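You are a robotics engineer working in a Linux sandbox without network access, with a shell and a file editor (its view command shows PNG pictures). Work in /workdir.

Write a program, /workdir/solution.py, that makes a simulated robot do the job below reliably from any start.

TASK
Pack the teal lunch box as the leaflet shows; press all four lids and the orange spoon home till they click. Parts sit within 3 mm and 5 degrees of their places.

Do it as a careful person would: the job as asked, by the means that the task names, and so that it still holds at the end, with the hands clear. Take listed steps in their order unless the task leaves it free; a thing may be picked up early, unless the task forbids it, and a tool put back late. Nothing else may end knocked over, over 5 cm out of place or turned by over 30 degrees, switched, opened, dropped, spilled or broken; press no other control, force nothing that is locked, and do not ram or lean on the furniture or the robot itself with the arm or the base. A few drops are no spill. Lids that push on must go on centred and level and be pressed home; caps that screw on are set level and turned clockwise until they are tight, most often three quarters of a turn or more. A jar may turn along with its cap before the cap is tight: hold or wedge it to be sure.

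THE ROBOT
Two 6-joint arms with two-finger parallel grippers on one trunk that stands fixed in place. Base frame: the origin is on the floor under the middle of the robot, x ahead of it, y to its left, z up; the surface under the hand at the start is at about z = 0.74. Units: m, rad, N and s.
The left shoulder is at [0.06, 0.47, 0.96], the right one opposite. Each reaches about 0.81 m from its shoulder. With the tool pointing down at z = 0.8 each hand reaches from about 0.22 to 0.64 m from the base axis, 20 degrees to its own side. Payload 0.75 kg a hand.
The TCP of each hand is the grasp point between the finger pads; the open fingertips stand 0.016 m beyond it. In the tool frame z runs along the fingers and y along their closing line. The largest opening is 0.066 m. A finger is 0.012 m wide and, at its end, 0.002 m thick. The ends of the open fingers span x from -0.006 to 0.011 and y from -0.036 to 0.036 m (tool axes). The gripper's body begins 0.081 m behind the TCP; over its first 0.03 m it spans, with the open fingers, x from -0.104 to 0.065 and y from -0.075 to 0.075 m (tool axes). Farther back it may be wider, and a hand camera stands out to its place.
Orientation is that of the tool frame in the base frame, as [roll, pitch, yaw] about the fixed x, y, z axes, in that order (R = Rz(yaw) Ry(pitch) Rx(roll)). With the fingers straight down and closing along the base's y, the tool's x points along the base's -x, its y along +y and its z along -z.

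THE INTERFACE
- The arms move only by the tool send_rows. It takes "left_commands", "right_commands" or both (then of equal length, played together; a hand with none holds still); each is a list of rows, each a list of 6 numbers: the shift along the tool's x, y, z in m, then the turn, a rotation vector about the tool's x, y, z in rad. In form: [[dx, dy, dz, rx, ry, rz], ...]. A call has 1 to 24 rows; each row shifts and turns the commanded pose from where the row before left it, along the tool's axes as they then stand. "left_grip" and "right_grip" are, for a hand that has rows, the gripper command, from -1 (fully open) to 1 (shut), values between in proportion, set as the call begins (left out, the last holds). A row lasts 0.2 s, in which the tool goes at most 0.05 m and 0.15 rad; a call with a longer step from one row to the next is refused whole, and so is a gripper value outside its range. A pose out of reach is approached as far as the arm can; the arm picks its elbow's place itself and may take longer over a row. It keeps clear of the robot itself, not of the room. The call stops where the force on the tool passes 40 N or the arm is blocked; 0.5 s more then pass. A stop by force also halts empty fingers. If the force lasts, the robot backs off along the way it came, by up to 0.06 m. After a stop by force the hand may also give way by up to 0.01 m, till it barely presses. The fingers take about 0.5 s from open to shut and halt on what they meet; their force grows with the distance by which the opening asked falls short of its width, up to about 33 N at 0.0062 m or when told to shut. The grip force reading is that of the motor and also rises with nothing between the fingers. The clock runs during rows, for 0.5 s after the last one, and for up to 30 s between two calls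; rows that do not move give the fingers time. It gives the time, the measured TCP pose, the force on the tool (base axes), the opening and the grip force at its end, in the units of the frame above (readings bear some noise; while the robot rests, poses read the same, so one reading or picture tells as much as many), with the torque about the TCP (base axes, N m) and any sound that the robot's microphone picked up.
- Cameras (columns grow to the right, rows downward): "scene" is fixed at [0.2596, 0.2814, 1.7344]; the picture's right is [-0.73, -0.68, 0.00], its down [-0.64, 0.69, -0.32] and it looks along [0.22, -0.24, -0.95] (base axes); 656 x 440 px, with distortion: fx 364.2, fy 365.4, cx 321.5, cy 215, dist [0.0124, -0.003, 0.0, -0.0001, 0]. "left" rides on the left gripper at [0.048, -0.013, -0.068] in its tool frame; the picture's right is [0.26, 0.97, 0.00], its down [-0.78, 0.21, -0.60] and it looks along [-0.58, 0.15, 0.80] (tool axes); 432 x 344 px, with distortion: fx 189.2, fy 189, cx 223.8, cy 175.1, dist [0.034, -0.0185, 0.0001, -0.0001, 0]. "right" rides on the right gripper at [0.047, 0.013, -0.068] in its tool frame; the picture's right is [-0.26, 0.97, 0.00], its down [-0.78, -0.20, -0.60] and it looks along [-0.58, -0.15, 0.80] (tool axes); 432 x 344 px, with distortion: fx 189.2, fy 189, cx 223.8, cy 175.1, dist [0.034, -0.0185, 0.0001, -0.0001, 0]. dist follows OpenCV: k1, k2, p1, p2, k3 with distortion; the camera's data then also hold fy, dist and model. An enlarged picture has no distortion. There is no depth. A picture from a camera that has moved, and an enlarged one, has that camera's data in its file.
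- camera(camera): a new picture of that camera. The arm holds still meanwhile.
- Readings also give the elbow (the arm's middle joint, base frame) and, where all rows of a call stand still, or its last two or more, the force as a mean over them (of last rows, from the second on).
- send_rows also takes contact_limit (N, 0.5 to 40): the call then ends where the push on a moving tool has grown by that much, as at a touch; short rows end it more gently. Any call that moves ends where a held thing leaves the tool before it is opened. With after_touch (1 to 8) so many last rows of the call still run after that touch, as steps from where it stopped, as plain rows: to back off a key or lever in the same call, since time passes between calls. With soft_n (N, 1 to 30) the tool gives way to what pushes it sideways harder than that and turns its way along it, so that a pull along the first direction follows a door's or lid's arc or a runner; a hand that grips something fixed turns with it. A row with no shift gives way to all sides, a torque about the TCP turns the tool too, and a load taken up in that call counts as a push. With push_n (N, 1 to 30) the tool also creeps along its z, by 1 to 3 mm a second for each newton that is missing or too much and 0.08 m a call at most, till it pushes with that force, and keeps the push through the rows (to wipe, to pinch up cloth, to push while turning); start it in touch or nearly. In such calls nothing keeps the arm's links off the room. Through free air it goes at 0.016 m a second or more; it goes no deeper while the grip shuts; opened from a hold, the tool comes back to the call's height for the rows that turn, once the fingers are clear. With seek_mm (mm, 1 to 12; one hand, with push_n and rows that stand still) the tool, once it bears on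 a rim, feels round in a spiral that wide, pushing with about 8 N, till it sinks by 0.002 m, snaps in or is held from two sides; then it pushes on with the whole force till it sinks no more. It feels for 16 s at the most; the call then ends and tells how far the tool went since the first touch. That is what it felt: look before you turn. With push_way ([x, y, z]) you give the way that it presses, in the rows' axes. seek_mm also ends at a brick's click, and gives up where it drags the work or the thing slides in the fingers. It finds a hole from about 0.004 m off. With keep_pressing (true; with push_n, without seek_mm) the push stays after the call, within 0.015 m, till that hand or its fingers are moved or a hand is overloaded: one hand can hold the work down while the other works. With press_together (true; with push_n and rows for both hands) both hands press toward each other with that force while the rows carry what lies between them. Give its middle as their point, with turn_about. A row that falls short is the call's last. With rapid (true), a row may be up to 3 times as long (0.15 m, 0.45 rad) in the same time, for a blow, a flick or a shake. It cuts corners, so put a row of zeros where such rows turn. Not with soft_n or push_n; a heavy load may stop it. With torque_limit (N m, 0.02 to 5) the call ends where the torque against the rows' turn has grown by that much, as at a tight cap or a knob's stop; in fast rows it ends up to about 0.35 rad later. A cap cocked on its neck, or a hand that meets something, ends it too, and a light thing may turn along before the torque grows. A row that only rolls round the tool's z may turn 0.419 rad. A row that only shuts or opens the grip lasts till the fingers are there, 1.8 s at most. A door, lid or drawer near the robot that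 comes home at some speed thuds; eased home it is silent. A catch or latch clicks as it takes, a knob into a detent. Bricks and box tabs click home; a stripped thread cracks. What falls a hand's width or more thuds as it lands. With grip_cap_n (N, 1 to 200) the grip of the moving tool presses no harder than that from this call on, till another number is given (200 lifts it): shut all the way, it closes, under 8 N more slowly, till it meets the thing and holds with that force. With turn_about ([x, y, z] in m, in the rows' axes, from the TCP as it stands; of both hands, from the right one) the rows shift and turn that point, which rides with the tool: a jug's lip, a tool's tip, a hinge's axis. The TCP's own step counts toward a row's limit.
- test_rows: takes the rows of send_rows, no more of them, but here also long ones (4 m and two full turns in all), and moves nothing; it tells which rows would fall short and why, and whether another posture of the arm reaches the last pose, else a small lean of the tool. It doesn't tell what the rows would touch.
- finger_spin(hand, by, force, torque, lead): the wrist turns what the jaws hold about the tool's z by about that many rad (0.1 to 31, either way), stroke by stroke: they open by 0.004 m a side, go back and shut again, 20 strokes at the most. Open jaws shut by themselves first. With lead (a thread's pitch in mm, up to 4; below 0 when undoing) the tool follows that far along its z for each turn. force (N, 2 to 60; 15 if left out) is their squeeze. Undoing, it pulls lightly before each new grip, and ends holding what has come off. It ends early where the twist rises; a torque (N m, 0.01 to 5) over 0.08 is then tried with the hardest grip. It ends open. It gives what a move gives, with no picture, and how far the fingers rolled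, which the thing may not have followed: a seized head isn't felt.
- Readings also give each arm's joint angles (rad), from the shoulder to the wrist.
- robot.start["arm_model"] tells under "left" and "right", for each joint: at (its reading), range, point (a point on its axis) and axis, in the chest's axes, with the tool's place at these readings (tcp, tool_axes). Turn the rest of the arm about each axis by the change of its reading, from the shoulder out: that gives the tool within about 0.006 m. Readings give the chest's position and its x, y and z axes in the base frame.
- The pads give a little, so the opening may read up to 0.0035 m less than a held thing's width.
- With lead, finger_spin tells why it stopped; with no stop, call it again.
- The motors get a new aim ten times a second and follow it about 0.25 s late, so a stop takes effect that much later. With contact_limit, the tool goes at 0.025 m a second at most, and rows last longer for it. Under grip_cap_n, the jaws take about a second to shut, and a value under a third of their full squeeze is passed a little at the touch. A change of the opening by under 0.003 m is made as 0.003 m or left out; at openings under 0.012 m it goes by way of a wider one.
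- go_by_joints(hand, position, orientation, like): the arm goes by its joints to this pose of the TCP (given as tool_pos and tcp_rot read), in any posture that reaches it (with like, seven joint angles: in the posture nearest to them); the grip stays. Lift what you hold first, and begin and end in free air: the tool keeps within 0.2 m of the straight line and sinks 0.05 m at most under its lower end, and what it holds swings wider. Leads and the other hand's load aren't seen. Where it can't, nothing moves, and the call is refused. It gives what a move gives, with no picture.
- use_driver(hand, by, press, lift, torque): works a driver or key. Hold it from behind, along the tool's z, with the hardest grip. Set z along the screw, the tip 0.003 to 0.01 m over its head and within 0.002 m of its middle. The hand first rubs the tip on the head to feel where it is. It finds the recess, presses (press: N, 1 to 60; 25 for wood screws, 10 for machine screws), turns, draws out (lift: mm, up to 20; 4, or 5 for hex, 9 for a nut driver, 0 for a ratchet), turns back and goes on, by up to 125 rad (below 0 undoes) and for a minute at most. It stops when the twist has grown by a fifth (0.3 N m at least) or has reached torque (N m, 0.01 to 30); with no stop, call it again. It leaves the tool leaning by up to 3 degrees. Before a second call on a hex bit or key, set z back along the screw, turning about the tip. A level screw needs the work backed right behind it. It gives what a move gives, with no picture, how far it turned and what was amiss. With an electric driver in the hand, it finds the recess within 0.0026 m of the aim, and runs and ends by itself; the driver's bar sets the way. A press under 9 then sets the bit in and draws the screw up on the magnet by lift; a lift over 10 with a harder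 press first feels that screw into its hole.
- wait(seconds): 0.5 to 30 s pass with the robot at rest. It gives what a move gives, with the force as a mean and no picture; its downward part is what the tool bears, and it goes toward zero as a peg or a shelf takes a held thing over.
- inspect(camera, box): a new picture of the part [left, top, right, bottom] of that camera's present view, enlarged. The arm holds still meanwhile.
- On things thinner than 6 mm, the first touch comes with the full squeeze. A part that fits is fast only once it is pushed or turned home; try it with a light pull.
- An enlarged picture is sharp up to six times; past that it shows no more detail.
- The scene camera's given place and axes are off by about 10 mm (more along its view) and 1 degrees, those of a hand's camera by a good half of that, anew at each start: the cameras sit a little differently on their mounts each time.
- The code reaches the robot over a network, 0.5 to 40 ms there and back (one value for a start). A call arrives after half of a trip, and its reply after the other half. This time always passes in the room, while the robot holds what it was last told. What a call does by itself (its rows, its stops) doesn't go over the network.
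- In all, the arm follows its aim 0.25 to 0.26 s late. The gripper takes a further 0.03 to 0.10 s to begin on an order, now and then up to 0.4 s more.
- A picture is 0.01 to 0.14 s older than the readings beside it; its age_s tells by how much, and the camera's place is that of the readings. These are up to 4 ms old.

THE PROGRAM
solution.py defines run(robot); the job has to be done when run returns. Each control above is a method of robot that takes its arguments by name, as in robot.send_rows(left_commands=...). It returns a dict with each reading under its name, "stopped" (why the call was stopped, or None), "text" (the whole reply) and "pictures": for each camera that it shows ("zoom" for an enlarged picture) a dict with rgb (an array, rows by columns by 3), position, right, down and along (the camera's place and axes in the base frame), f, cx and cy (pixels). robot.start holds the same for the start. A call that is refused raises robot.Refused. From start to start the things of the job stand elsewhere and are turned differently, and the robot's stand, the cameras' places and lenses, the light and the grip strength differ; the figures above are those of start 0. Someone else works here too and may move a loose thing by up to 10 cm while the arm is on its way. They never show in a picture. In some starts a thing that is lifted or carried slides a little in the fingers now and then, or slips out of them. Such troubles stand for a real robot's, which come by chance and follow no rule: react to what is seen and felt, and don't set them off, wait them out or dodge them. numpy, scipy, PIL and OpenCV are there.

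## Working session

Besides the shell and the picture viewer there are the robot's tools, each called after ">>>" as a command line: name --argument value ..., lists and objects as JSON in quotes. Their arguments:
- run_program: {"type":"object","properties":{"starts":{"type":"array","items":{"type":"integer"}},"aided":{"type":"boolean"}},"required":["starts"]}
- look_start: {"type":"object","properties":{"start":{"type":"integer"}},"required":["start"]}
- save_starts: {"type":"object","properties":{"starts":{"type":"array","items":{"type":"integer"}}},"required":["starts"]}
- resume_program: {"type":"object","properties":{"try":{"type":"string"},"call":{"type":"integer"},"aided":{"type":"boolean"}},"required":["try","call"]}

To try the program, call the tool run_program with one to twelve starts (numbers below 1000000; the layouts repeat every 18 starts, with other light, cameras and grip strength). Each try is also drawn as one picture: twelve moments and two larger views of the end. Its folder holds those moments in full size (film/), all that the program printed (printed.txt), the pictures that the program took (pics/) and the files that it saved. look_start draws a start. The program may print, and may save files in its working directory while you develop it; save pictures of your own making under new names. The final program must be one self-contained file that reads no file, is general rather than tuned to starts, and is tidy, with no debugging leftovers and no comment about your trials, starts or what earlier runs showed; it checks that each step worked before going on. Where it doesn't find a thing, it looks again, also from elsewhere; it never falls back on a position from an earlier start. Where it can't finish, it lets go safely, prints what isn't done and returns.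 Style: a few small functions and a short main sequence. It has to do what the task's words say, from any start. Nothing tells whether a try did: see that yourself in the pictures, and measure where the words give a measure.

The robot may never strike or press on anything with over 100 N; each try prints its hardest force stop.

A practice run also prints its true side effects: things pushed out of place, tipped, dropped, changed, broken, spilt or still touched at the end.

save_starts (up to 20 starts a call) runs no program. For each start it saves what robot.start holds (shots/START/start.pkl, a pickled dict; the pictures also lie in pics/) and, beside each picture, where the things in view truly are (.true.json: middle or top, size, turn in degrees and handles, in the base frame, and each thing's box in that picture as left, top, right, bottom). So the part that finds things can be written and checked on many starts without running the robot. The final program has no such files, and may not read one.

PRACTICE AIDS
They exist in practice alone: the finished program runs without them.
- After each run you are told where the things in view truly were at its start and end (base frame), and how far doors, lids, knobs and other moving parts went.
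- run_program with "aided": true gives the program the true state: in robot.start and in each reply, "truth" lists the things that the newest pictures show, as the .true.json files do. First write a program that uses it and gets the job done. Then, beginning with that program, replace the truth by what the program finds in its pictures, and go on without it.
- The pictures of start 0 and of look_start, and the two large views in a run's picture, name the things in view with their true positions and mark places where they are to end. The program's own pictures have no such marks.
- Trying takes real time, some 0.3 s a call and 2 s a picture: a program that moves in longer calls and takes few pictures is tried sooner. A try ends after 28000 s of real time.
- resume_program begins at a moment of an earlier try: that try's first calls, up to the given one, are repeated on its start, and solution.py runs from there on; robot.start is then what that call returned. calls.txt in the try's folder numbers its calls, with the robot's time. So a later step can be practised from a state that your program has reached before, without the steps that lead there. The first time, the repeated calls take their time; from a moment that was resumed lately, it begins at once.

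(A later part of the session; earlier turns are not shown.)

```bash
cd /workdir && cat src/50_bench.py src/60_plan.py
```

```text
# ---------------------------------------------------------------- the map

PACKED, STANDING = spread(1, 1, 0, 0, 0, 0.5), spread(2.5, 2.5, 0, 0, 0, 1)
ASTRAY, ROUGH = spread(4, 4, 0, 0, 0, 3), spread(8, 8, 0, 0, 0, 5)
FIXED = np.zeros(6)
HELD, RELEASED = spread(1.5, 0.7, 1.5, 1, 2, 1), spread(2, 2, 2, 2, 2, 3)


class Relief:
    """How high the bodies, each widened by margin, stand around a spot."""

    CELL, SIZE = 0.5 * MM, 1500

    def __init__(self, bodies, middle, margin):
        self.corner, self.heights = middle[:2] - self.CELL * self.SIZE / 2, np.full((self.SIZE, self.SIZE), TABLE, np.float32)
        slices = []
        for points in (apply(body.pose, piece.points) for body in bodies for piece in body.pieces if piece.planes is not None):
            slices += [points[points[:, 2] > level - 0.6 * MM] for level in np.unique(points[:, 2].round(3))]
        for points in sorted(slices, key=lambda points: points[:, 2].min()):
            hull = cv2.convexHull(self.cells(points))
            cv2.fillConvexPoly(self.heights, hull, float(points[:, 2].min()))
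            cv2.polylines(self.heights, [hull], True, float(points[:, 2].min()), max(1, round(2 * margin / self.CELL)))

    def cells(self, points):
        return np.round((points[..., :2] - self.corner) / self.CELL).astype(np.int32)

    def at(self, points):
        cells = self.cells(points).clip(0, self.SIZE - 1)
        return self.heights[cells[..., 1], cells[..., 0]]

    def depth(self, poses, points):
        """For each pose, how far it would have to rise for all its points to be free."""
        world = apply_each(poses, points)
        return (self.at(world) - world[..., 2]).max(-1)


class Bench:
    """The two hands, and the map of the things that they have found."""

    def __init__(self, robot):
        self.robot = Link(robot)
        self.hands = self.left, self.right = Hand(self.robot, "left"), Hand(self.robot, "right")
        self.overhead = Overhead(self.robot)
        self.kit, self.trays = [], []
        self.box, self.lid = self.add("teal lunch box", box_shape(), ends=2), self.add("lunch box lid", box_lid_shape(), ends=2)
        self.box.local = flat(0.45, 0.03, TABLE)  # where the search for it begins

    def add(self, *details, **more):
        self.kit.append(Body(*details, **more))
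        return self.kit[-1]

    def other(self, hand):
        return self.left if hand is self.right else self.right

    def things(self):
        return [thing for thing in self.kit if all(frame.found for frame in thing.chain())]

    def family(self, thing):
        """A thing and all that it carries."""
        return [other for other in self.kit if thing in other.chain()]

    def standing(self, but=None):
        """The things that no hand holds, without one of them and what it carries."""
        return [thing for thing in self.things() if not {but, self.left.tool, self.right.tool} & set(thing.chain())]

    def scene(self):
        return self.things() + [part for hand in self.hands for part in hand.parts + [hand.forearm]]

    def align(self, eye, pictures, marks):
        """Shifts a tool's pose to where its picture of the marks, and the others' pictures of its load, roughly fit."""
        own = pictures[eye]
        sights = [(own, trace(own, marks, self.scene()), -1)]
        sights += [(other, trace(other, [eye.load], self.scene()), 1) for other in pictures.values() if eye.load and other is not own]
        depths = [own.project(apply(line.body.pose, line.points))[1] for _, lines, _ in sights for line in lines]
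        if depths:
            depth, (shift, tilt) = np.median(np.concatenate(depths)), 2.4 * eye.spread()[[0, 3]]
            across, step = np.hypot(shift, tilt * depth), 3 * depth / own.f
            shifts = grid((across, across, shift), (step, step, 0.02 * depth)) @ eye.camera.pose[:3, :3].T
            eye.tool.local = pose(best_shifts(sights, shifts, 3, across / 2.4)[0][0]) @ eye.tool.local

    def nudged(self, thing, picture, place):
        """A place for a standing thing, shifted by up to a finger's width to where the thing roughly fits a picture."""
        before, thing.local = thing.local, place
        lines = trace(picture, self.family(thing), self.scene())
        if lines:
            step = max(1.5 * picture.project(thing.pose[:3, 3])[1] / picture.f, 0.8 * MM)
            shift = best_shifts([(picture, lines, 1)], grid((12 * MM, 12 * MM, 0), step), 2.5, 7 * MM)[0][0]
            place = place @ inv(thing.pose) @ pose(shift) @ thing.pose
        thing.local = before
        return place

    def adjust(self, pictures, focus=None, loose=(), fixed=()):
        """Fits the map and the cameras to pictures, given by eye. The loose things come with the doubt in their poses."""
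        things, eyes = self.things(), sorted((eye for eye in pictures if eye not in fixed), key=lambda eye: eye.load is not None)
        marks = [thing for thing in self.standing() if not focus or focus.chain()[-1] in thing.chain()]
        loose = {**{eye.load: HELD for eye in eyes if eye.load}, **({focus: ASTRAY} if focus else {}), **dict(loose)}
        guess = Guess({**{thing: PACKED if thing.parent else STANDING for thing in things}, **loose,
                       **{thing: FIXED for thing in things if thing in fixed}, **{eye.tool: eye.spread() for eye in eyes}})
        bodies, results = things + [finger for eye in eyes if eye.load for finger in eye.fingers], []
        for twist in (0, 1.3, -1.3):
            guess.undo()
            for eye in eyes:
                eye.tool.local = moved(eye.tool.local, twist * eye.spread() * np.r_[0, 0, 0, eye.tool.pose[:3, 2]])
                self.align(eye, pictures, marks)
                if focus and focus not in fixed and eye is eyes[0] and twist >= 0:
                    focus.local = self.nudged(focus, pictures[eye], focus.local)
            matches = fit(pictures.values(), bodies, self.scene(), guess, ((24, 3), (10, 2), (5, 1), (2, 0)))
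            whole = total(matches, {*marks, *loose})
            results.append((total(matches, things).merit - 1.5 * surprise(guess.offsets()), whole, matches, guess.present()))
            if whole.share > 0.8:
                break
        _, whole, matches, poses = max(results, key=lambda result: result[0])
        if whole.all_hits < 12 or whole.share < 0.38:
            guess.undo()
            return {thing: Match() for thing in things}
        guess.restore(poses)
        for thing, before in zip(things, guess.poses):
            match = total(matches, self.family(thing))
            if match.share < (0.25 if thing in loose else 0.6 + 3 / (match.count + 1)):
                thing.local = before
        for eye in eyes:
            eye.trust(np.clip(2.4 - 3.3 * whole.share, 0, 0.6))
        return matches

    def vacant(self, thing, spots):
        """Those of the spots where nothing else stands, nor a twin close by, at the height of what is there."""
        others = self.standing(but=thing)
        spots = np.c_[spots[:, :2], Relief(others, spots.mean(0), 5 * MM).at(spots)]
        for twin in [other for other in others if other.name == thing.name]:
            spots = spots[norm(spots - twin.pose[:3, 3], axis=1) > 25 * MM]
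        return spots[spots[:, 2] < TABLE + 6 * MM]

    def candidates(self, thing, picture, middle, reach):
        """The few poses, upright and within reach of middle, in which a thing's outline lies best on a picture."""
        step = max(2.5 * MM, 2.2 * picture.project(middle)[1] / picture.f)
        spots = self.vacant(thing, middle[:2] + grid((reach, reach), step))
        spots, family = spots[picture.contains(picture.project(spots)[0])], self.family(thing)
        trials, chosen, before = [], [], thing.local
        for yaw in np.arange(0, thing.period / thing.ends, 1.5 * step / thing.radius) if len(spots) else ():
            thing.local = flat(*middle, yaw)
            lines = trace(picture, [body for body in family if body is thing or body.radius > 0.1], family, spacing=3, crop=False)
            shifts, scores = best_shifts([(picture, lines, 1)], spots - middle, 2.5)
            trials += [(score, flat(*(middle + shift), yaw)) for shift, score in zip(shifts[:60], scores)]
        for score, thing.local in sorted(trials, key=lambda trial: -trial[0])[:600]:
            if score > 0.2 and len(chosen) < 12 and all(norm((thing.local - other)[:3, 3]) > 12 * MM for _, other in chosen):
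                chosen.append((score + 0.15 * tint(picture, thing), thing.local))
        thing.local, chosen = before, sorted(chosen, key=lambda trial: -trial[0])[:4]
        return [place @ at(yaw=180 * end) for _, place in chosen for end in range(thing.ends)]

    def choose(self, thing, pictures, places, doubt=ROUGH, least=0.55, lead=0):
        """Puts a thing into the map at that one of the places where it fits pictures best; the first has a lead.

        Gives the number of that place, from 1, or 0 if the thing has less than the least share of hits there.
        """
        results, family, before = [], self.family(thing), (thing.local, thing.found)
        thing.found = True
        for number, thing.local in enumerate(places, 1):
            guess = Guess({thing: doubt, **{eye.tool: eye.spread() for eye in pictures}})
            match = total(fit(pictures.values(), family, self.scene(), guess), family)
            colour = np.mean([tint(picture, thing) for picture in pictures.values()])
            results.append((match.merit + 6 * colour + lead * (number == 1), match.share + 0.1 * colour, number, guess.present()))
            guess.undo()
        _, share, number, poses = max(results, key=lambda result: result[0], default=(0, 0, 0, ()))
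        if share < least:
            thing.local, thing.found = before
            return 0
        guess.restore(poses)
        return number

    def has_slid(self, hand, pictures):
        """Tells whether a load has slid or swung between the fingers, and if so follows it in the map."""
        thing, before, axes, trials = hand.load, hand.load.local, hand.tool.pose[:3, :3], []
        shifts = grid((21 * MM, 0, 21 * MM), 1.5 * MM) @ axes.T
        for swing in range(-24, 25, 6):
            thing.local = about(TIP, about_y(swing * DEG)) @ before
            sights = [(picture, trace(picture, [thing], self.scene()), 1) for picture in pictures.values()]
            best, scores = best_shifts(sights, shifts, 2.5, 20 * MM)
            trials.append((scores[0] - abs(swing) / 400, pose(best[0] @ axes) @ thing.local))
        thing.local, trials = before, sorted(trials, key=lambda trial: -trial[0])
        return self.choose(thing, pictures, [before] + [place for _, place in trials[:3]], HELD, 0.4, lead=22) > 1


# ---------------------------------------------------------------- choosing grips, and a stand for the box

UNFIT = 40  # a plan that costs this much can't be carried out


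class Grips:
    """Ways to hold a thing: tool poses in its frame, by spot and lean and then by roll. Each spot is x, y, z, yaw and a cost.

    A thing ends square to the pads, whatever the roll with which it was taken.
    """

    def __init__(self, width, spots, leans=(0, -10, 12, 24, 35), rolls=((0, 0),)):
        tools, costs = [], []
        for (x, y, z, yaw, cost), lean, (roll, extra) in product(spots, leans, rolls):
            rotation = about_z(yaw * DEG) @ about_x(roll * DEG) @ about_y(np.pi - lean * DEG)
            tools.append(pose(np.array([x, y, z + 4.8 * np.sin(abs(lean) * DEG)]) * MM - rotation @ TIP, rotation))
            costs.append(cost + extra + (lean / 28) ** 2 + 0.5 * (lean < 0))
        self.tools, self.costs = np.reshape(tools, (-1, len(rolls), 4, 4)), np.reshape(costs, (-1, len(rolls)))
        self.held = self.tools[:, :1]
        self.width, self.wide, self.loose = width * MM, min(max(width + 11, 20) * MM, WIDE_OPEN), max(width + 3, 13) * MM


def around(tools, thing, place):
    """Those tool poses on a thing at this place, for each of its symmetries."""
    return place @ thing.symmetries @ tools[..., None, :, :]


@dataclass(eq=False)
class Job:
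    """One part to pack. Its seat is a pose on its host; the gates are poses on the way in, from the seat."""
    thing: Body
    hand: Hand
    host: Body
    seat: np.ndarray
    grips: Grips
    gates: tuple
    play: float = 1.2 * MM  # how closely the first gate has to be met
    slack: float = 4.5 * MM  # how far beside its seat it may seem to be
    drop: float = 1 * MM  # from how high above its seat it may be let go
    sway: float = 0  # how far it is swayed on its way to the last gate but one, to find its slots
    squeeze: float = 200
    stroke: float = 0  # how far it has to be pressed till it clicks
    held_home: bool = False  # whether it is pressed home before it is let go
    soft: bool = False  # whether nothing guides it to its seat
    covers: bool = False  # whether it hides its seat from the cameras
    rocks: bool = False  # whether it lies rolled aside where it leans on something
    origin: tuple = None  # what it was taken from, and its pose on that
    clicks: int = 0  # how many clicks had been heard when it was last brought to its seat
    error: float = 0  # how far beside its seat it was seen to lie
    leeway: float = 0  # what is added to the slack, after attempts that have failed
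    done: bool = False

    @property
    def place(self):
        return self.host.pose @ self.seat

    def misfit(self):
        """How far the thing is from its place: sideways, upward and in its tilt."""
        thing, relative = self.thing, inv(self.place) @ self.thing.pose
        x, y, z = apply(relative, thing.middle) - thing.middle
        twist = abs(wrap(yaw_of(relative), thing.period)) * thing.radius * (thing.period > np.pi / 2)
        return np.hypot(np.hypot(x, y), 0.5 * twist), z, np.arccos(min(relative[2, 2], 1))

    def clicked(self):
        return self.stroke > 0 and self.hand.robot.clicks > self.clicks

    def seated(self, slack):
        aside, height, tilt = self.misfit()
        return aside < slack + self.leeway and height < self.stroke + 3.5 * MM and tilt < 6 * DEG

    def settle(self, height=0):
        """Sets the thing upright in the map, so high above its seat."""
        thing = self.thing
        thing.local = flat(*apply(thing.local, thing.middle)[:2], self.seat[2, 3] + height, yaw_of(thing.local))


def crowding(bodies, tools, hull, drop):
    """What it costs that the gripper comes close to bodies, and how far above these tool poses it has to stay."""
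    middle = tools[..., :3, 3].reshape(-1, 3).mean(0)
    rise, near = (Relief(bodies, middle, margin).depth(tools, hull).clip(0) for margin in (0.7 * MM, 3.5 * MM))
    return 2 * (rise / drop) ** 2 + UNFIT * (rise > drop) + np.minimum((near - rise) / (8 * MM), 2), rise


def clearing(bench, thing, margin):
    """The least shift after which nothing comes within margin of a lying thing; none if there is no such room."""
    shifts = np.array(sorted(grid((90 * MM, 90 * MM, 0), 4 * MM), key=norm))
    points = apply(raised(thing.pose, 1.5 * MM), thing.pieces[0].edges(8 * MM))
    heights = Relief(bench.standing(but=thing), thing.pose[:3, 3], margin).at(points + shifts[:, None])
    return shifts[(heights < points[:, 2]).all(1).argmax()]


def pick_costs(bench, job):
    tools, packed = around(job.grips.tools, job.thing, job.thing.pose), bench.box in job.thing.chain()
    hull = job.hand.hull(job.grips.loose if packed else job.grips.wide)
    cost, rise = crowding(bench.standing(but=job.thing), tools, hull, job.drop if packed and not job.soft else 1.5 * MM)
    return cost + job.hand.strain(tools) + job.grips.costs[..., None], rise


def place_costs(bench, job, tools, leeway=0):
    return crowding(bench.standing(but=job.thing), tools, job.hand.hull(job.grips.loose - leeway), job.drop + leeway)


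def choose_grip(bench, job):
    """The grip that serves best both to take a thing and to put it in, and how it then holds the thing."""
    grips, (taking, rises) = job.grips, pick_costs(bench, job)
    tools = around(grips.held, job.thing, job.place)
    totals = taking + (place_costs(bench, job, tools)[0] + job.hand.strain(tools)).min(2, keepdims=True)
    best = grip, roll, symmetry = np.unravel_index(totals.argmin(), totals.shape)
    if totals[best] >= UNFIT:
        job.thing.found = False
        raise Trouble("no grip reaches both the thing and its place")
    job.thing.local = job.thing.local @ job.thing.symmetries[symmetry]
    return raised(grips.tools[grip, roll], rises[best]), raised(grips.held[grip, 0], rises[best])


def choose_seat(bench, job):
    """Which way round a held thing goes in best, and how far above its seat the fingers have to let go."""
    tools = around(inv(job.thing.local), job.thing, job.place)
    cost, rise = place_costs(bench, job, tools, (1 if job.soft else 3) * MM)
    cost = cost + np.minimum(job.hand.strain(tools), 3 * job.hand.strain(pose((-8 * MM, 0, 0)) @ tools))
    best = (cost - 0.3 * tools[:, :3, 0] @ job.hand.tool.pose[:3, 0]).argmin()
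    if cost[best] >= UNFIT:
        raise BadHold("its place can't be reached as it is held")
    return job.thing.symmetries[best], rise[best]


def rehearse(bench, jobs):
    """Packs the box in thought. Gives for each job its tool poses in the box's frame, and their costs apart from the reach."""
    before, options = [(job.thing.local, job.thing.parent) for job in jobs], []
    for job in jobs:
        tools = around(job.grips.held, job.thing, job.place)
        costs = pick_costs(bench, job)[0].min((1, 2), keepdims=True) + place_costs(bench, job, tools)[0]
        options.append((inv(bench.box.pose) @ tools[costs < UNFIT], costs[costs < UNFIT]))
        job.thing.local, job.thing.parent = job.seat, job.host
    for job, (local, parent) in zip(jobs, before):
        job.thing.local, job.thing.parent = local, parent
    return options


def free_stands(bench):
    """The poses to which the box can be slid in a straight way, its present one first."""
    box, relief = bench.box, Relief(bench.standing(but=bench.box), bench.box.pose[:3, 3], 5 * MM)
    steps = grid((0.22, 0.09, 90 * DEG), (0.012, 0.008, 6 * DEG))
    steps, rim = steps[steps[:, 0] < 0.03], Piece(block((-113, 113), (-78, 78), (2, 3))).edges(20 * MM)
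    for share in (1, 0.8, 0.6, 0.4, 0.2):
        stands = np.tile(box.pose, (len(steps), 1, 1))
        stands[:, :2, 3] += share * steps[:, :2]
        stands[:, :3, :3] = Rotation.from_euler("z", share * steps[:, 2:]).as_matrix() @ box.pose[:3, :3]
        steps = steps[relief.depth(stands, rim * (0.93 + 0.07 * share, 0.93 + 0.07 * share, 1)) < 0]
    return np.array([moved(box.pose, np.array([x, y, 0, 0, 0, yaw])) for x, y, yaw in [(0, 0, 0), *steps]])


def choose_stand(bench, jobs):
    """A better stand for the box, with the hand and the grip to slide it there; None if it stands well enough."""
    box, stands = bench.box, free_stands(bench)
    totals, urgent = np.zeros(len(stands)), list(takewhile(lambda job: job.hand is jobs[0].hand, jobs))
    for job, (tools, costs) in zip(jobs, rehearse(bench, jobs)):
        best = np.min([np.full(len(stands), UNFIT)] + [cost + job.hand.strain(stands @ tool) for tool, cost in zip(tools, costs)], 0)
        totals += best + 2 * UNFIT * (best == UNFIT) if job is jobs[0] else np.minimum(best, 20) * (1 if job in urgent else 0.35)
    grips, slides = HANDLE_GRIPS if bench.lid.parent is box else WALL_GRIPS, []
    tools, others = grips.tools[:, 0], [thing for thing in bench.standing() if thing is not box]
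    costs = grips.costs[:, 0] + crowding(others, box.pose @ tools, bench.left.hull(grips.wide), 2 * MM)[0]
    for hand in bench.hands:
        ways = costs + hand.strain(box.pose @ tools) + hand.strain(stands[:, None] @ tools)
        effort = 2.5 + 0.5 * len(bench.family(box)) + ways.min(1) + np.abs([yaw_of(stand @ inv(box.pose)) for stand in stands])
        best = (totals + effort + 9 * UNFIT * (effort >= UNFIT)).argmin()
        if effort[best] < UNFIT:
            slides.append((totals[best] + effort[best], (hand, tools[ways[best].argmin()], grips, stands[best])))
    return min([(totals[0], None)] + slides, key=lambda entry: entry[0])[1]


WALL_GRIPS = Grips(3, [(x, y, 48, yaw, 0) for x in (-75, -35, 35, 75) for y in (-77.5, 77.5) for yaw in (0, 180)]
                   + [(x, y, 48, yaw, 0) for x in (-112.5, 112.5) for y in (-40, 48) for yaw in (90, 270)])
HANDLE_GRIPS = Grips(16, [(0, 0, 64, yaw, 0) for yaw in (0, 180)])
```

```bash
cd /workdir && cat src/70_work.py
```

```text
# ---------------------------------------------------------------- moving and looking

VIEWS = ((0.55, 65, 0), (0.42, 72, 25), (0.42, 55, -25), (0.45, 85, 0))  # distance, elevation and bearing


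def above(bench, hand, tool, margin, gap):
    """That tool pose over the given one in which hand and load stay gap above all that is within margin of them."""
    depth = Relief(bench.standing(), tool[:3, 3], margin).depth(tool, hand.hull())
    return raised(tool, max(depth + gap, 0))


def travel(bench, hand, goal):
    """Goes to goal over the top of all things."""
    tops = [apply(thing.pose, thing.points)[:, 2].max() for thing in bench.standing() if thing.radius < 0.3]
    ceiling, hull = max(tops + [TABLE + 0.06]) + 0.032, hand.hull()
    start, end = (raised(tool, max(ceiling - apply(tool, hull)[:, 2].min(), 0)) for tool in (hand.tool.pose, goal))
    hand.go(start, end, goal, speed=FAST)


def snap(eyes, *things):
    """Pictures by these eyes; one that is far from the things takes a close-up of them."""
    points = np.vstack([apply(thing.pose, thing.points) for thing in things])
    return {eye: eye.picture(points if norm(points.mean(0) - eye.tool.pose[:3, 3]) > 0.2 else None) for eye in eyes}


def watch(bench, hand):
    """Takes an empty hand aside, to where its camera has the box in view."""
    goal = hand.view(bench.box.pose[:3, 3] + (0, 0, 0.12), 0.39, 29)
    if not hand.load and norm(offset(hand.tool.pose, goal)[:3]) > 0.04:
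        travel(bench, hand, goal)
        if bench.box.found:
            bench.adjust(snap([hand], bench.box), bench.box)


def viewpoints(bench, middle, overhead):
    """Gives one eye after another that has middle in view: the overhead one on demand, then the nearer empty hand from several sides."""
    for hand in bench.hands:
        watch(bench, hand)
    if overhead:
        yield bench.overhead
    hand = min(bench.hands, key=lambda hand: norm(hand.shoulder - middle) + (hand.load is not None))
    hand.grip(WIDE_OPEN)
    for view in VIEWS:
        travel(bench, hand, hand.view(middle, *view))
        yield hand


def identify(bench, thing, pictures, middle, reach, likely, least):
    """Looks for a thing in one picture: first in the likely places, then anywhere within reach of middle."""
    picture, = pictures.values()
    likely = [place for place in likely if len(bench.vacant(thing, place[None, :3, 3]))]
    if not bench.choose(thing, pictures, likely, STANDING, 0.4):
        bench.choose(thing, pictures, bench.candidates(thing, picture, middle, reach), least=least)
    if thing.found and thing.radius > 0.1:
        bench.adjust(pictures, loose={thing: STANDING if likely else ROUGH})


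def seek(bench, things, middle, reach, holders=()):
    """Looks for things around middle from one viewpoint after another. Holders gives likely places, by a thing's name.

    Those that show clearly claim their places first.
    """
    size = min(thing.radius for thing in things)
    for eye in viewpoints(bench, middle, overhead=size > 0.13):
        pictures = {eye: eye.picture(middle + grid((1, 1, 0), 1) * (reach + size / 2))}
        for thing, match in bench.adjust(pictures).items():
            thing.found &= not (thing in things and match.count > 20 and match.share < 0.4)
        for least, thing in product((0.75, 0.55), things):
            if not thing.found:
                identify(bench, thing, pictures, middle, reach, dict(holders).get(thing.name, ()), least)
        if all(thing.found for thing in things):
            return True
    return False


def find_again(bench, thing):
    """Looks for a thing that is not where the map has it: nearby first, then farther around."""
    thing.attach(None)
    thing.found, middle, yaw = False, thing.pose[:3, 3] * (1, 1, 0) + (0, 0, TABLE), yaw_of(thing.pose)
    if not any(seek(bench, [thing], middle, reach) for reach in (0.13, 0.3)):
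        raise Trouble(f"the {thing.name} is not to be found")
    if (thing.ends > 1 or thing in bench.trays) and np.cos(yaw_of(thing.pose) - yaw) < 0:
        thing.local = thing.local @ at(yaw=180)
    if thing not in [bench.box] + bench.trays:
        inside = (np.abs(inv(bench.box.pose) @ thing.pose)[:2, 3] < (0.11, 0.075)).all()
        thing.attach(bench.box if inside else min(bench.trays, key=lambda tray: norm((tray.pose - thing.pose)[:3, 3])))


def take_stock(bench):
    """Looks from above whether all things are where the map has them, and finds those that aren't."""
    for hand in bench.hands:
        watch(bench, hand)
    for base in [bench.box] + bench.trays:
        pictures = snap([bench.overhead], base)
        matches = bench.adjust(pictures, base) if base.found else {}
        if total(matches, bench.family(base)).share < 0.35:
            find_again(bench, base)
            pictures = snap([bench.overhead], base)
            matches = bench.adjust(pictures, base)
        for thing in bench.family(base)[1:]:
            if thing in matches and matches[thing].count > 25 and matches[thing].share < 0.25 and base in bench.trays:
                place = bench.nudged(thing, pictures[bench.overhead], thing.local)
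                thing.found = bench.choose(thing, pictures, [place], STANDING, 0.4) > 0
    for thing in bench.kit:
        if not thing.found:
            find_again(bench, thing)


def require(bench, matches, thing, least):
    """Counts a thing as lost unless it and what it carries have shown in the pictures."""
    if max(matches[thing].share, total(matches, bench.family(thing)).share) < least:
        thing.found = False
        raise Trouble(f"the {thing.name} is not where it was")


# ---------------------------------------------------------------- handling things

FIRM = 36  # N, the hardest push for a part that clicks


def take(bench, hand, thing, grip, grips, squeeze=200):
    """Grips a thing, after two looks from close by."""
    watch(bench, bench.other(hand))
    hand.grip(WIDE_OPEN)
    travel(bench, hand, above(bench, hand, thing.pose @ grip, 25 * MM, 25 * MM))
    for first in (True, False):
        pictures = snap([hand], thing)
        require(bench, bench.adjust(pictures, thing), thing, 0.4)
        if thing.ends > 1 and bench.choose(thing, pictures, [thing.local, thing.local @ at(yaw=180)], PACKED, lead=10) > 1:
            raise Trouble(f"the {thing.name} lies the other way round")
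        gate = above(bench, hand, raised(thing.pose @ grip, 10 * MM), 7 * MM, 6 * MM)
        if first or hand.miss(gate, TIP) > 2 * MM:
            hand.approach(raised(gate, 12 * MM), gate, thing.pose @ grip, TIP, 2 * MM)
    hand.grip(grips.loose if bench.box in thing.chain()[1:] else grips.wide)
    if not hand.lower(TIP, thing.pose @ grip) or hand.miss(thing.pose @ grip, TIP) > 4 * MM:
        raise Trouble(f"the fingers did not get down to the {thing.name}")
    hand.grip(0, squeeze)
    if not hand.holds(grips.width):
        thing.found = False
        raise Trouble(f"the fingers did not close on the {thing.name} as they should")


def let_go(bench, hand, grips):
    """Opens the fingers a little, and draws them up along their pads till they are clear."""
    held = hand.width
    for more in (4 * MM, 7 * MM):
        if hand.width < held + 2.5 * MM:
            hand.grip(max(grips.loose, held + more))
    hand.load, across = None, hand.tool.pose[:3, 1]
    hand.shift(pose(14 * MM * ((0, 0, 1) - across[2] * across)) @ hand.tool.pose, TIP)
    hand.go(above(bench, hand, hand.tool.pose, 10 * MM, 20 * MM))


def stand_box(bench, jobs):
    """Slides the box by its wall to where both hands reach their places in it, unless it stands there."""
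    box, slide = bench.box, choose_stand(bench, jobs)
    if slide:
        hand, grip, grips, stand = slide
        try:
            take(bench, hand, box, grip, grips)
            box.attach(hand.tool)
            goal = stand @ inv(box.local)
            hand.go(goal)
            hand.go(pose((goal - hand.tool.pose)[:3, 3]) @ goal)  # the box's drag holds the soft arm back
        finally:
            box.local, box.parent = flat(*box.pose[:2, 3], TABLE, yaw_of(box.pose)), None
            hand.relax()
            let_go(bench, hand, grips)
        find_again(bench, box)


def fetch(bench, job):
    """Takes a thing and lifts it clear."""
    hand, thing = job.hand, job.thing
    grip, hold = choose_grip(bench, job)
    take(bench, hand, thing, grip, job.grips, job.squeeze)
    job.done = False
    leans = job.rocks and thing.parent in bench.trays and clearing(bench, thing, 2.5 * MM).any()
    away = clearing(bench, thing, 10 * MM) if leans else np.zeros(3)
    if thing.parent in bench.trays:
        job.origin = thing.parent, inv(thing.parent.pose) @ pose(away) @ thing.pose
    miss = apply(inv(hand.tool.pose) @ thing.pose @ grip, TIP) - TIP
    square, tray = thing.pose @ hold @ pose(-miss * (1, 0, 1)), thing.parent
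    thing.local, thing.parent, hand.load = pose(miss * (1, 0, 1)) @ inv(hold), hand.tool, thing
    if abs(grip[2, 1] - hold[2, 1]) > 0.05 and tray in bench.trays:
        hand.go(square, speed=SLOW)  # what is taken askew jams in its holder; at full stretch the tray comes along a little
        tray.local = pose((apply(hand.tool.pose, TIP) - apply(square, TIP)) * (1, 1, 0)) @ tray.local
    hand.go(raised(hand.tool.pose, 25 * MM), speed=SLOW)
    if away.any():
        raise BadHold(f"the {thing.name} lay against something, and has to be laid flat first")


def check_load(bench, job):
    """Sees how the held thing lies in the fingers and to its host. A host that it covers is taken as it was last seen."""
    hand, thing, base = job.hand, job.thing, job.host.chain()[-1]
    if not hand.holds(job.grips.width):
        raise Trouble(f"the {thing.name} has slipped out")
    pictures = snap([*bench.hands] + [bench.overhead] * job.covers, base, thing)
    fixed = [base, bench.other(hand), bench.overhead] * job.covers
    matches = bench.adjust(pictures, base, fixed=fixed)
    if matches[thing].share < 0.7 and bench.has_slid(hand, pictures):
        bench.adjust(pictures, base, fixed=fixed)
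        raise Trouble(f"the {thing.name} has slid in the fingers")
    if not job.covers or job.misfit()[1] > 18 * MM:
        require(bench, matches, base, 0.25)


def aim(bench, job, tool, step, onward, play):
    """Brings the held thing to a step from its seat, and looks whether it is there."""
    hand = job.hand
    for _ in range(3):
        spot = apply(job.thing.local, job.thing.middle)
        hand.approach(above(bench, hand, raised(tool(step), 12 * MM), 4 * MM, 8 * MM), tool(step), tool(onward), spot, play)
        check_load(bench, job)
        if hand.miss(tool(step), spot) < 1.4 * play:
            break


def insert(bench, job):
    """Brings the held thing to its first gate, and lowers it through the others. Tells whether it has got to its seat."""
    hand, thing, (way_round, rise) = job.hand, job.thing, choose_seat(bench, job)
    far_end = at(yaw=180 * (thing.ends > 1 and job.place[:3, 0] @ (job.place[:3, 3] - hand.shoulder) < 0))
    end = pose((0, 0, rise + (1.5 if job.soft else -1.5) * MM))
    steps = [far_end @ step @ far_end for step in job.gates] + [end]  # the far end first, so that no joint has to turn back

    def tool(step):
        return job.place @ step @ way_round @ inv(thing.local)

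    clear = raised(steps[0], (above(bench, hand, tool(steps[0]), 6 * MM, 6 * MM) - tool(steps[0]))[2, 3])
    onward = steps[2] if len(steps) > 2 else raised(end, 4 * MM)
    aim(bench, job, tool, clear, clear if job.soft else onward, 2.5 * MM)
    for _ in range(3 if job.soft else 1):
        aim(bench, job, tool, steps[0], onward, job.play)
        spot, way, free = apply(thing.local, thing.middle), [tool(step) for step in steps[1:]], True
        if job.sway:
            hand.lower(spot, *way[:-3])
            hand.wriggle(spot, way[-3], job.sway * job.place[:3, 1])
        if way:
            free = hand.lower(spot, *way[-2 * (job.sway > 0):])
            check_load(bench, job)
        aside, height, tilt = job.misfit()
        if aside < 1.2 * MM or not free:
            break
    most = (job.drop if job.soft and free else rise) + job.stroke + 4.5 * MM
    return aside < (2.3 * MM + job.leeway if job.soft else job.slack) and height < most and (tilt < 1.1 * DEG or not job.covers)


def deliver(bench, job):
    """Puts the held thing on its seat, and lets go."""
    hand, thing, job.clicks = job.hand, job.thing, bench.robot.clicks
    watch(bench, bench.other(hand))
    if job.covers:
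        require(bench, bench.adjust(snap([bench.other(hand), bench.overhead], job.host), job.host), job.host, 0.4)
    hover = job.place @ (job.gates or [at()])[0] @ choose_seat(bench, job)[0] @ inv(thing.local)
    travel(bench, hand, above(bench, hand, hover, 25 * MM, 32 * MM))
    check_load(bench, job)
    if not insert(bench, job) and not job.clicked():
        raise Trouble(f"the {thing.name} did not go down on to its seat")
    if job.held_home:
        hand.press(FIRM, apply(thing.local, thing.middle))
        if not job.clicked():
            raise Trouble(f"the {thing.name} did not click")
    elif not job.soft:
        hand.relax()
    thing.attach(job.host)
    job.settle(job.stroke * (not job.clicked()))
    let_go(bench, hand, job.grips)


def check_seat(bench, job):
    """Looks where a thing has come to lie; from straight above too, if nothing guides it."""
    thing, base = job.thing, job.host.chain()[-1]
    job.hand.grip(WIDE_OPEN)
    matches = bench.adjust(snap(bench.hands, base), base, {thing: RELEASED})
    if job.clicked():
        thing.local, job.done = job.seat @ at(yaw=yaw_of(inv(job.seat) @ thing.local) / DEG * (thing.period < np.pi)), True
        return
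    require(bench, matches, thing, 0.3)
    if job.soft and job.seated(8 * MM):
        job.settle()
        travel(bench, job.hand, job.hand.view(apply(thing.pose, thing.middle), 0.2, 88))
        bench.adjust(snap([job.hand], base), base, {thing: STANDING})
        job.error = job.misfit()[0]
    if not job.seated(job.slack):
        raise Trouble(f"the {thing.name} does not sit right")
    if not job.stroke:
        job.settle()
        job.done = True


def tamp(bench, job):
    """Presses a thing home with the shut fingertips."""
    hand, thing = job.hand, job.thing
    top = apply(thing.pose, (*apply(job.grips.tools[0, 0], TIP)[:2], thing.points[:, 2].max()))
    goal = pose(top - apply(hand.tool.pose, TIP)) @ hand.tool.pose
    hand.grip(0)
    hand.approach(raised(goal, 22 * MM), raised(goal, 10 * MM), goal, TIP, 1.5 * MM)
    hand.lower(TIP, goal)
    hand.press(FIRM, TIP)
    hand.go(above(bench, hand, hand.tool.pose, 10 * MM, 20 * MM))


def put_back(bench, job):
    """Sets the held thing down where it came from."""
    host, seat = job.origin
    deliver(bench, replace(job, host=host, seat=seat, gates=(at(z=22),), slack=4.5 * MM, sway=0, stroke=0, held_home=False, covers=False))


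def recover(bench, job):
    """After a mishap: frees the hand from what it touches, and finds what has been lost."""
    hand, thing = job.hand, job.thing
    if hand.load and not hand.holds(job.grips.width):
        thing.attach(None)
        hand.load, thing.found = None, False
    if hand.load:
        tilt = min(job.misfit()[2], 8 * DEG) * (job.sway > 0)  # what is wedged askew comes free when its low end is raised
        level = raised(about(thing.pose[:3, 3], job.place[:3, :3] @ thing.pose[:3, :3].T if tilt else np.eye(3)), tilt * thing.radius)
        hand.go(level @ hand.tool.pose, speed=SLOW)
        hand.go(above(bench, hand, raised(hand.tool.pose, 10 * MM), 6 * MM, 10 * MM))
    else:
        hand.grip(max(hand.width + 3 * MM, job.grips.loose))
        hand.go(above(bench, hand, raised(hand.tool.pose, 30 * MM), 10 * MM, 20 * MM))
    lost = not all(other.found for other in bench.kit)
    if hand.load and (lost or job.covers):
        host, seat = job.origin
        travel(bench, hand, raised(pose((host.pose @ seat - thing.pose)[:3, 3]) @ hand.tool.pose, 0.07))
    if lost:
        take_stock(bench)


def attempt(bench, job, rest, anew):
    """Tries once to get a part on to its seat. If it is still held, it is first set down and taken anew on demand."""
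    if job.hand.load and anew:
        put_back(bench, job)
    if not job.hand.load:
        stand_box(bench, [job] + rest)
        fetch(bench, job)
    deliver(bench, job)
    check_seat(bench, job)
    for _ in range(2):
        if not job.done:
            tamp(bench, job)
            check_seat(bench, job)
    if not job.done:
        raise Trouble(f"the {job.thing.name} does not click")


def pack(bench, job, rest):
    """Gets one part on to its seat, in as many attempts as it takes. The rest are the jobs still to come."""
    mishap = None
    for number in range(12):
        try:
            if mishap:
                recover(bench, job)
            attempt(bench, job, rest, anew=isinstance(mishap, BadHold) or number % 4 == 3)
            return
        except Trouble as trouble:
            print(f"{job.thing.name}: {trouble}")
            mishap, job.leeway = trouble, 0.2 * MM * number * job.soft
    raise Trouble(f"the {job.thing.name} could not be packed")
```

```bash
cd /workdir && cat src/80_jobs.py src/90_main.py
```

```text
# ---------------------------------------------------------------- the leaflet

def list_jobs(bench):
    """The parts in the leaflet's order, with their places in the box. Its y leads to the side with the three rings."""
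    box, lid, left, right = bench.box, bench.lid, bench.left, bench.right
    rolls = ((0, 0), (5, 1), (-5, 1), (10, 4), (-10, 4), (16, 9), (-16, 9))

    def along(z, *spots):
        return [(x, 0, z, yaw, cost) for x, cost in spots for yaw in (0, 180)]

    def divider(name, shape, seat, spots, gates, **symmetry):
        grips = Grips(3, along(30, *spots), (0, 12, 24, 35, 43, 51), rolls)
        return Job(bench.add(name, shape, **symmetry), right, box, seat, grips, gates, play=0.8 * MM, drop=15 * MM, sway=2.2 * MM)

    jobs = [divider("long divider", divider_shape(221, (3, 9, 35, 41)), at(0, 12.5, 4.3), ((-20, 0), (-55, 0.8), (65, 1)),
                    (at(-2.2, 0, 61, tilt=2), at(-1.8, 0, 56, tilt=2), at(1.2, 0, 49, tilt=2), at(0.8, 0, 39, tilt=2), at(z=29)), ends=2)]
    jobs += [divider("short divider", divider_shape(86), at(x, -32.5, 4.3, 90), ((0, 0), (16, 0.5), (-16, 0.5), (30, 1.5), (-30, 1.5)),
                     (at(2, 0, 56), at(2, 0, 50), at(-1, 0, 49), at(z=36), at(z=27)), period=180) for x in (6, 38)]
    pots = {colour: bench.add(f"{colour} {filling} pot", pot_shape(colour), 15)
            for colour, filling in (("green", "guacamole"), ("red", "salsa"), ("yellow", "queso"))}
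    jobs += [Job(pot, left, box, at(x, 45, 4.3), Grips(48.5, [(0, 0, 25, 0, 0)]), (at(z=12),), drop=4 * MM)
             for pot, x in zip(pots.values(), (-70, 0, 70))]
    jobs += [Job(bench.add(f"{colour} pot lid", pot_lid_shape(colour), 15), left, pot, at(z=32), Grips(57, [(0, 0, 2.5, 0, 0)]),
                 (at(z=24),), play=0.8 * MM, stroke=4 * MM) for colour, pot in pots.items()]
    roll = Grips(36, [(x, 0, 18, 0, abs(x) / 3) for x in (0, -12, 12)])
    jobs += [Job(bench.add("foil burrito", burrito_shape(), 180), left, box, at(-53.2, y, 4.3), roll,
                 (), play=0.7 * MM, slack=7 * MM, drop=40 * MM, squeeze=5, soft=True, rocks=True) for y in (-54.3, -10.8)]
    jobs += [Job(bench.add("blue ice pack", ice_shape(), 180), left, box, at(22, -32.5, 4.3, 90), Grips(20, [(0, 0, 37, 0, 0)]),
                 (at(z=50),), slack=2.3 * MM, drop=10 * MM, soft=True),
             Job(bench.add("mandarin", mandarin_shape(), 15), left, box, at(75.2, -32.5, 4.3), Grips(50, [(0, 0, 14, 0, 0)]),
                 (at(z=56),), slack=2.3 * MM, drop=10 * MM, squeeze=5, soft=True)]
    return jobs + [Job(lid, right, box, at(z=52), Grips(16, along(12, (0, 0), (15, 1), (-15, 1)), rolls=rolls[:3]),
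                       (at(z=9),), play=0.6 * MM, stroke=1 * MM, held_home=True, covers=True),
                   Job(bench.add("orange spoon", spoon_shape()), right, lid, at(21.2, -50, 9),
                       Grips(12, along(3, (-20, 0), (-10, 0.5), (-30, 0.5)), rolls=rolls[:3]), (at(z=13),), play=0.7 * MM, slack=2.2 * MM, stroke=9 * MM, held_home=True)]


def survey(bench, jobs):
    """Finds the box, the board and the tray, and the parts on these."""
    for hand in bench.hands:
        stops = viewpoints(bench, bench.box.pose[:3, 3] - (0, 0.1 * hand.sign, 0), overhead=True)
        if not (hand.find_mount() or any(hand.find_mount() for _ in stops)):
            raise Trouble(f"the {hand.side} camera does not see its fingers")
    if not any(seek(bench, [bench.box], bench.box.pose[:3, 3], reach) for reach in (0.16, 0.3)):
        raise Trouble("the box is not to be found")
    for hand, name, width, colour in ((bench.left, "board", 228, "wood"), (bench.right, "tray", 268, "dark")):
        tray, parts = bench.add(name, tray_shape(width, colour), 180), [job.thing for job in jobs if job.hand is hand]
        if not any(seek(bench, [tray], bench.box.pose[:3, 3] - (0.04, 0.28 * hand.sign, 0), reach) for reach in (0.12, 0.2)):
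            raise Trouble(f"the {name} is not to be found")
        tray.local = max((tray.local @ turned for turned in tray.symmetries), key=lambda place: place[0, 1])
        bench.trays.append(tray)
        surroundings = bench.add("surroundings", surroundings_shape(width, -hand.sign))
        surroundings.parent, surroundings.found = tray, True
        holders = {"long divider": [tray.pose @ at(0, 85, 4, yaw) for yaw in (0, 180)],
                   "short divider": [tray.pose @ at(x, 142, 4) for x in (60, -60)]}
        if not any(seek(bench, parts, tray.pose[:3, 3], reach, holders) for reach in (0.18, 0.3)):
            raise Trouble("not found: " + ", ".join(part.name for part in parts if not part.found))
        for one, twin in combinations(parts, 2):
            if one.name == twin.name:
                one.local, twin.local = sorted((one.local, twin.local), key=lambda place: norm(place[:3, 3] - hand.shoulder))
        for part in parts:
            part.attach(tray)
    for hand in bench.hands:
        bench.adjust(snap([hand], bench.box))


# ---------------------------------------------------------------- the whole job

def give_up(bench, jobs):
    """Sets down what is still held: where it came from if that can be done, or else gently where the hand is."""
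    for job in jobs:
        if job.hand.load is job.thing:
            try:
                recover(bench, job)
                if job.hand.load:
                    put_back(bench, job)
            except Trouble:
                hand, hull = job.hand, job.hand.hull()
                clearance = -Relief(bench.standing(), hand.tool.pose[:3, 3], 0).depth(hand.tool.pose, hull)
                hand.lower(TIP, raised(hand.tool.pose, -clearance))
                let_go(bench, hand, job.grips)


def run(robot):
    bench = Bench(robot)
    jobs = list_jobs(bench)
    try:
        survey(bench, jobs)
        for number, job in enumerate(jobs):
            pack(bench, job, jobs[number + 1:])
    except Trouble as trouble:
        print(f"Giving up: {trouble}.")
        with suppress(Trouble):
            give_up(bench, jobs)
    for hand in bench.hands:
        with suppress(Trouble):
            watch(bench, hand)
    undone = [job.thing.name for job in jobs if not job.done or job.error > 3 * MM]
    print("Not done: " + ", ".join(undone) if undone else "The lunch box is packed and closed.")
```

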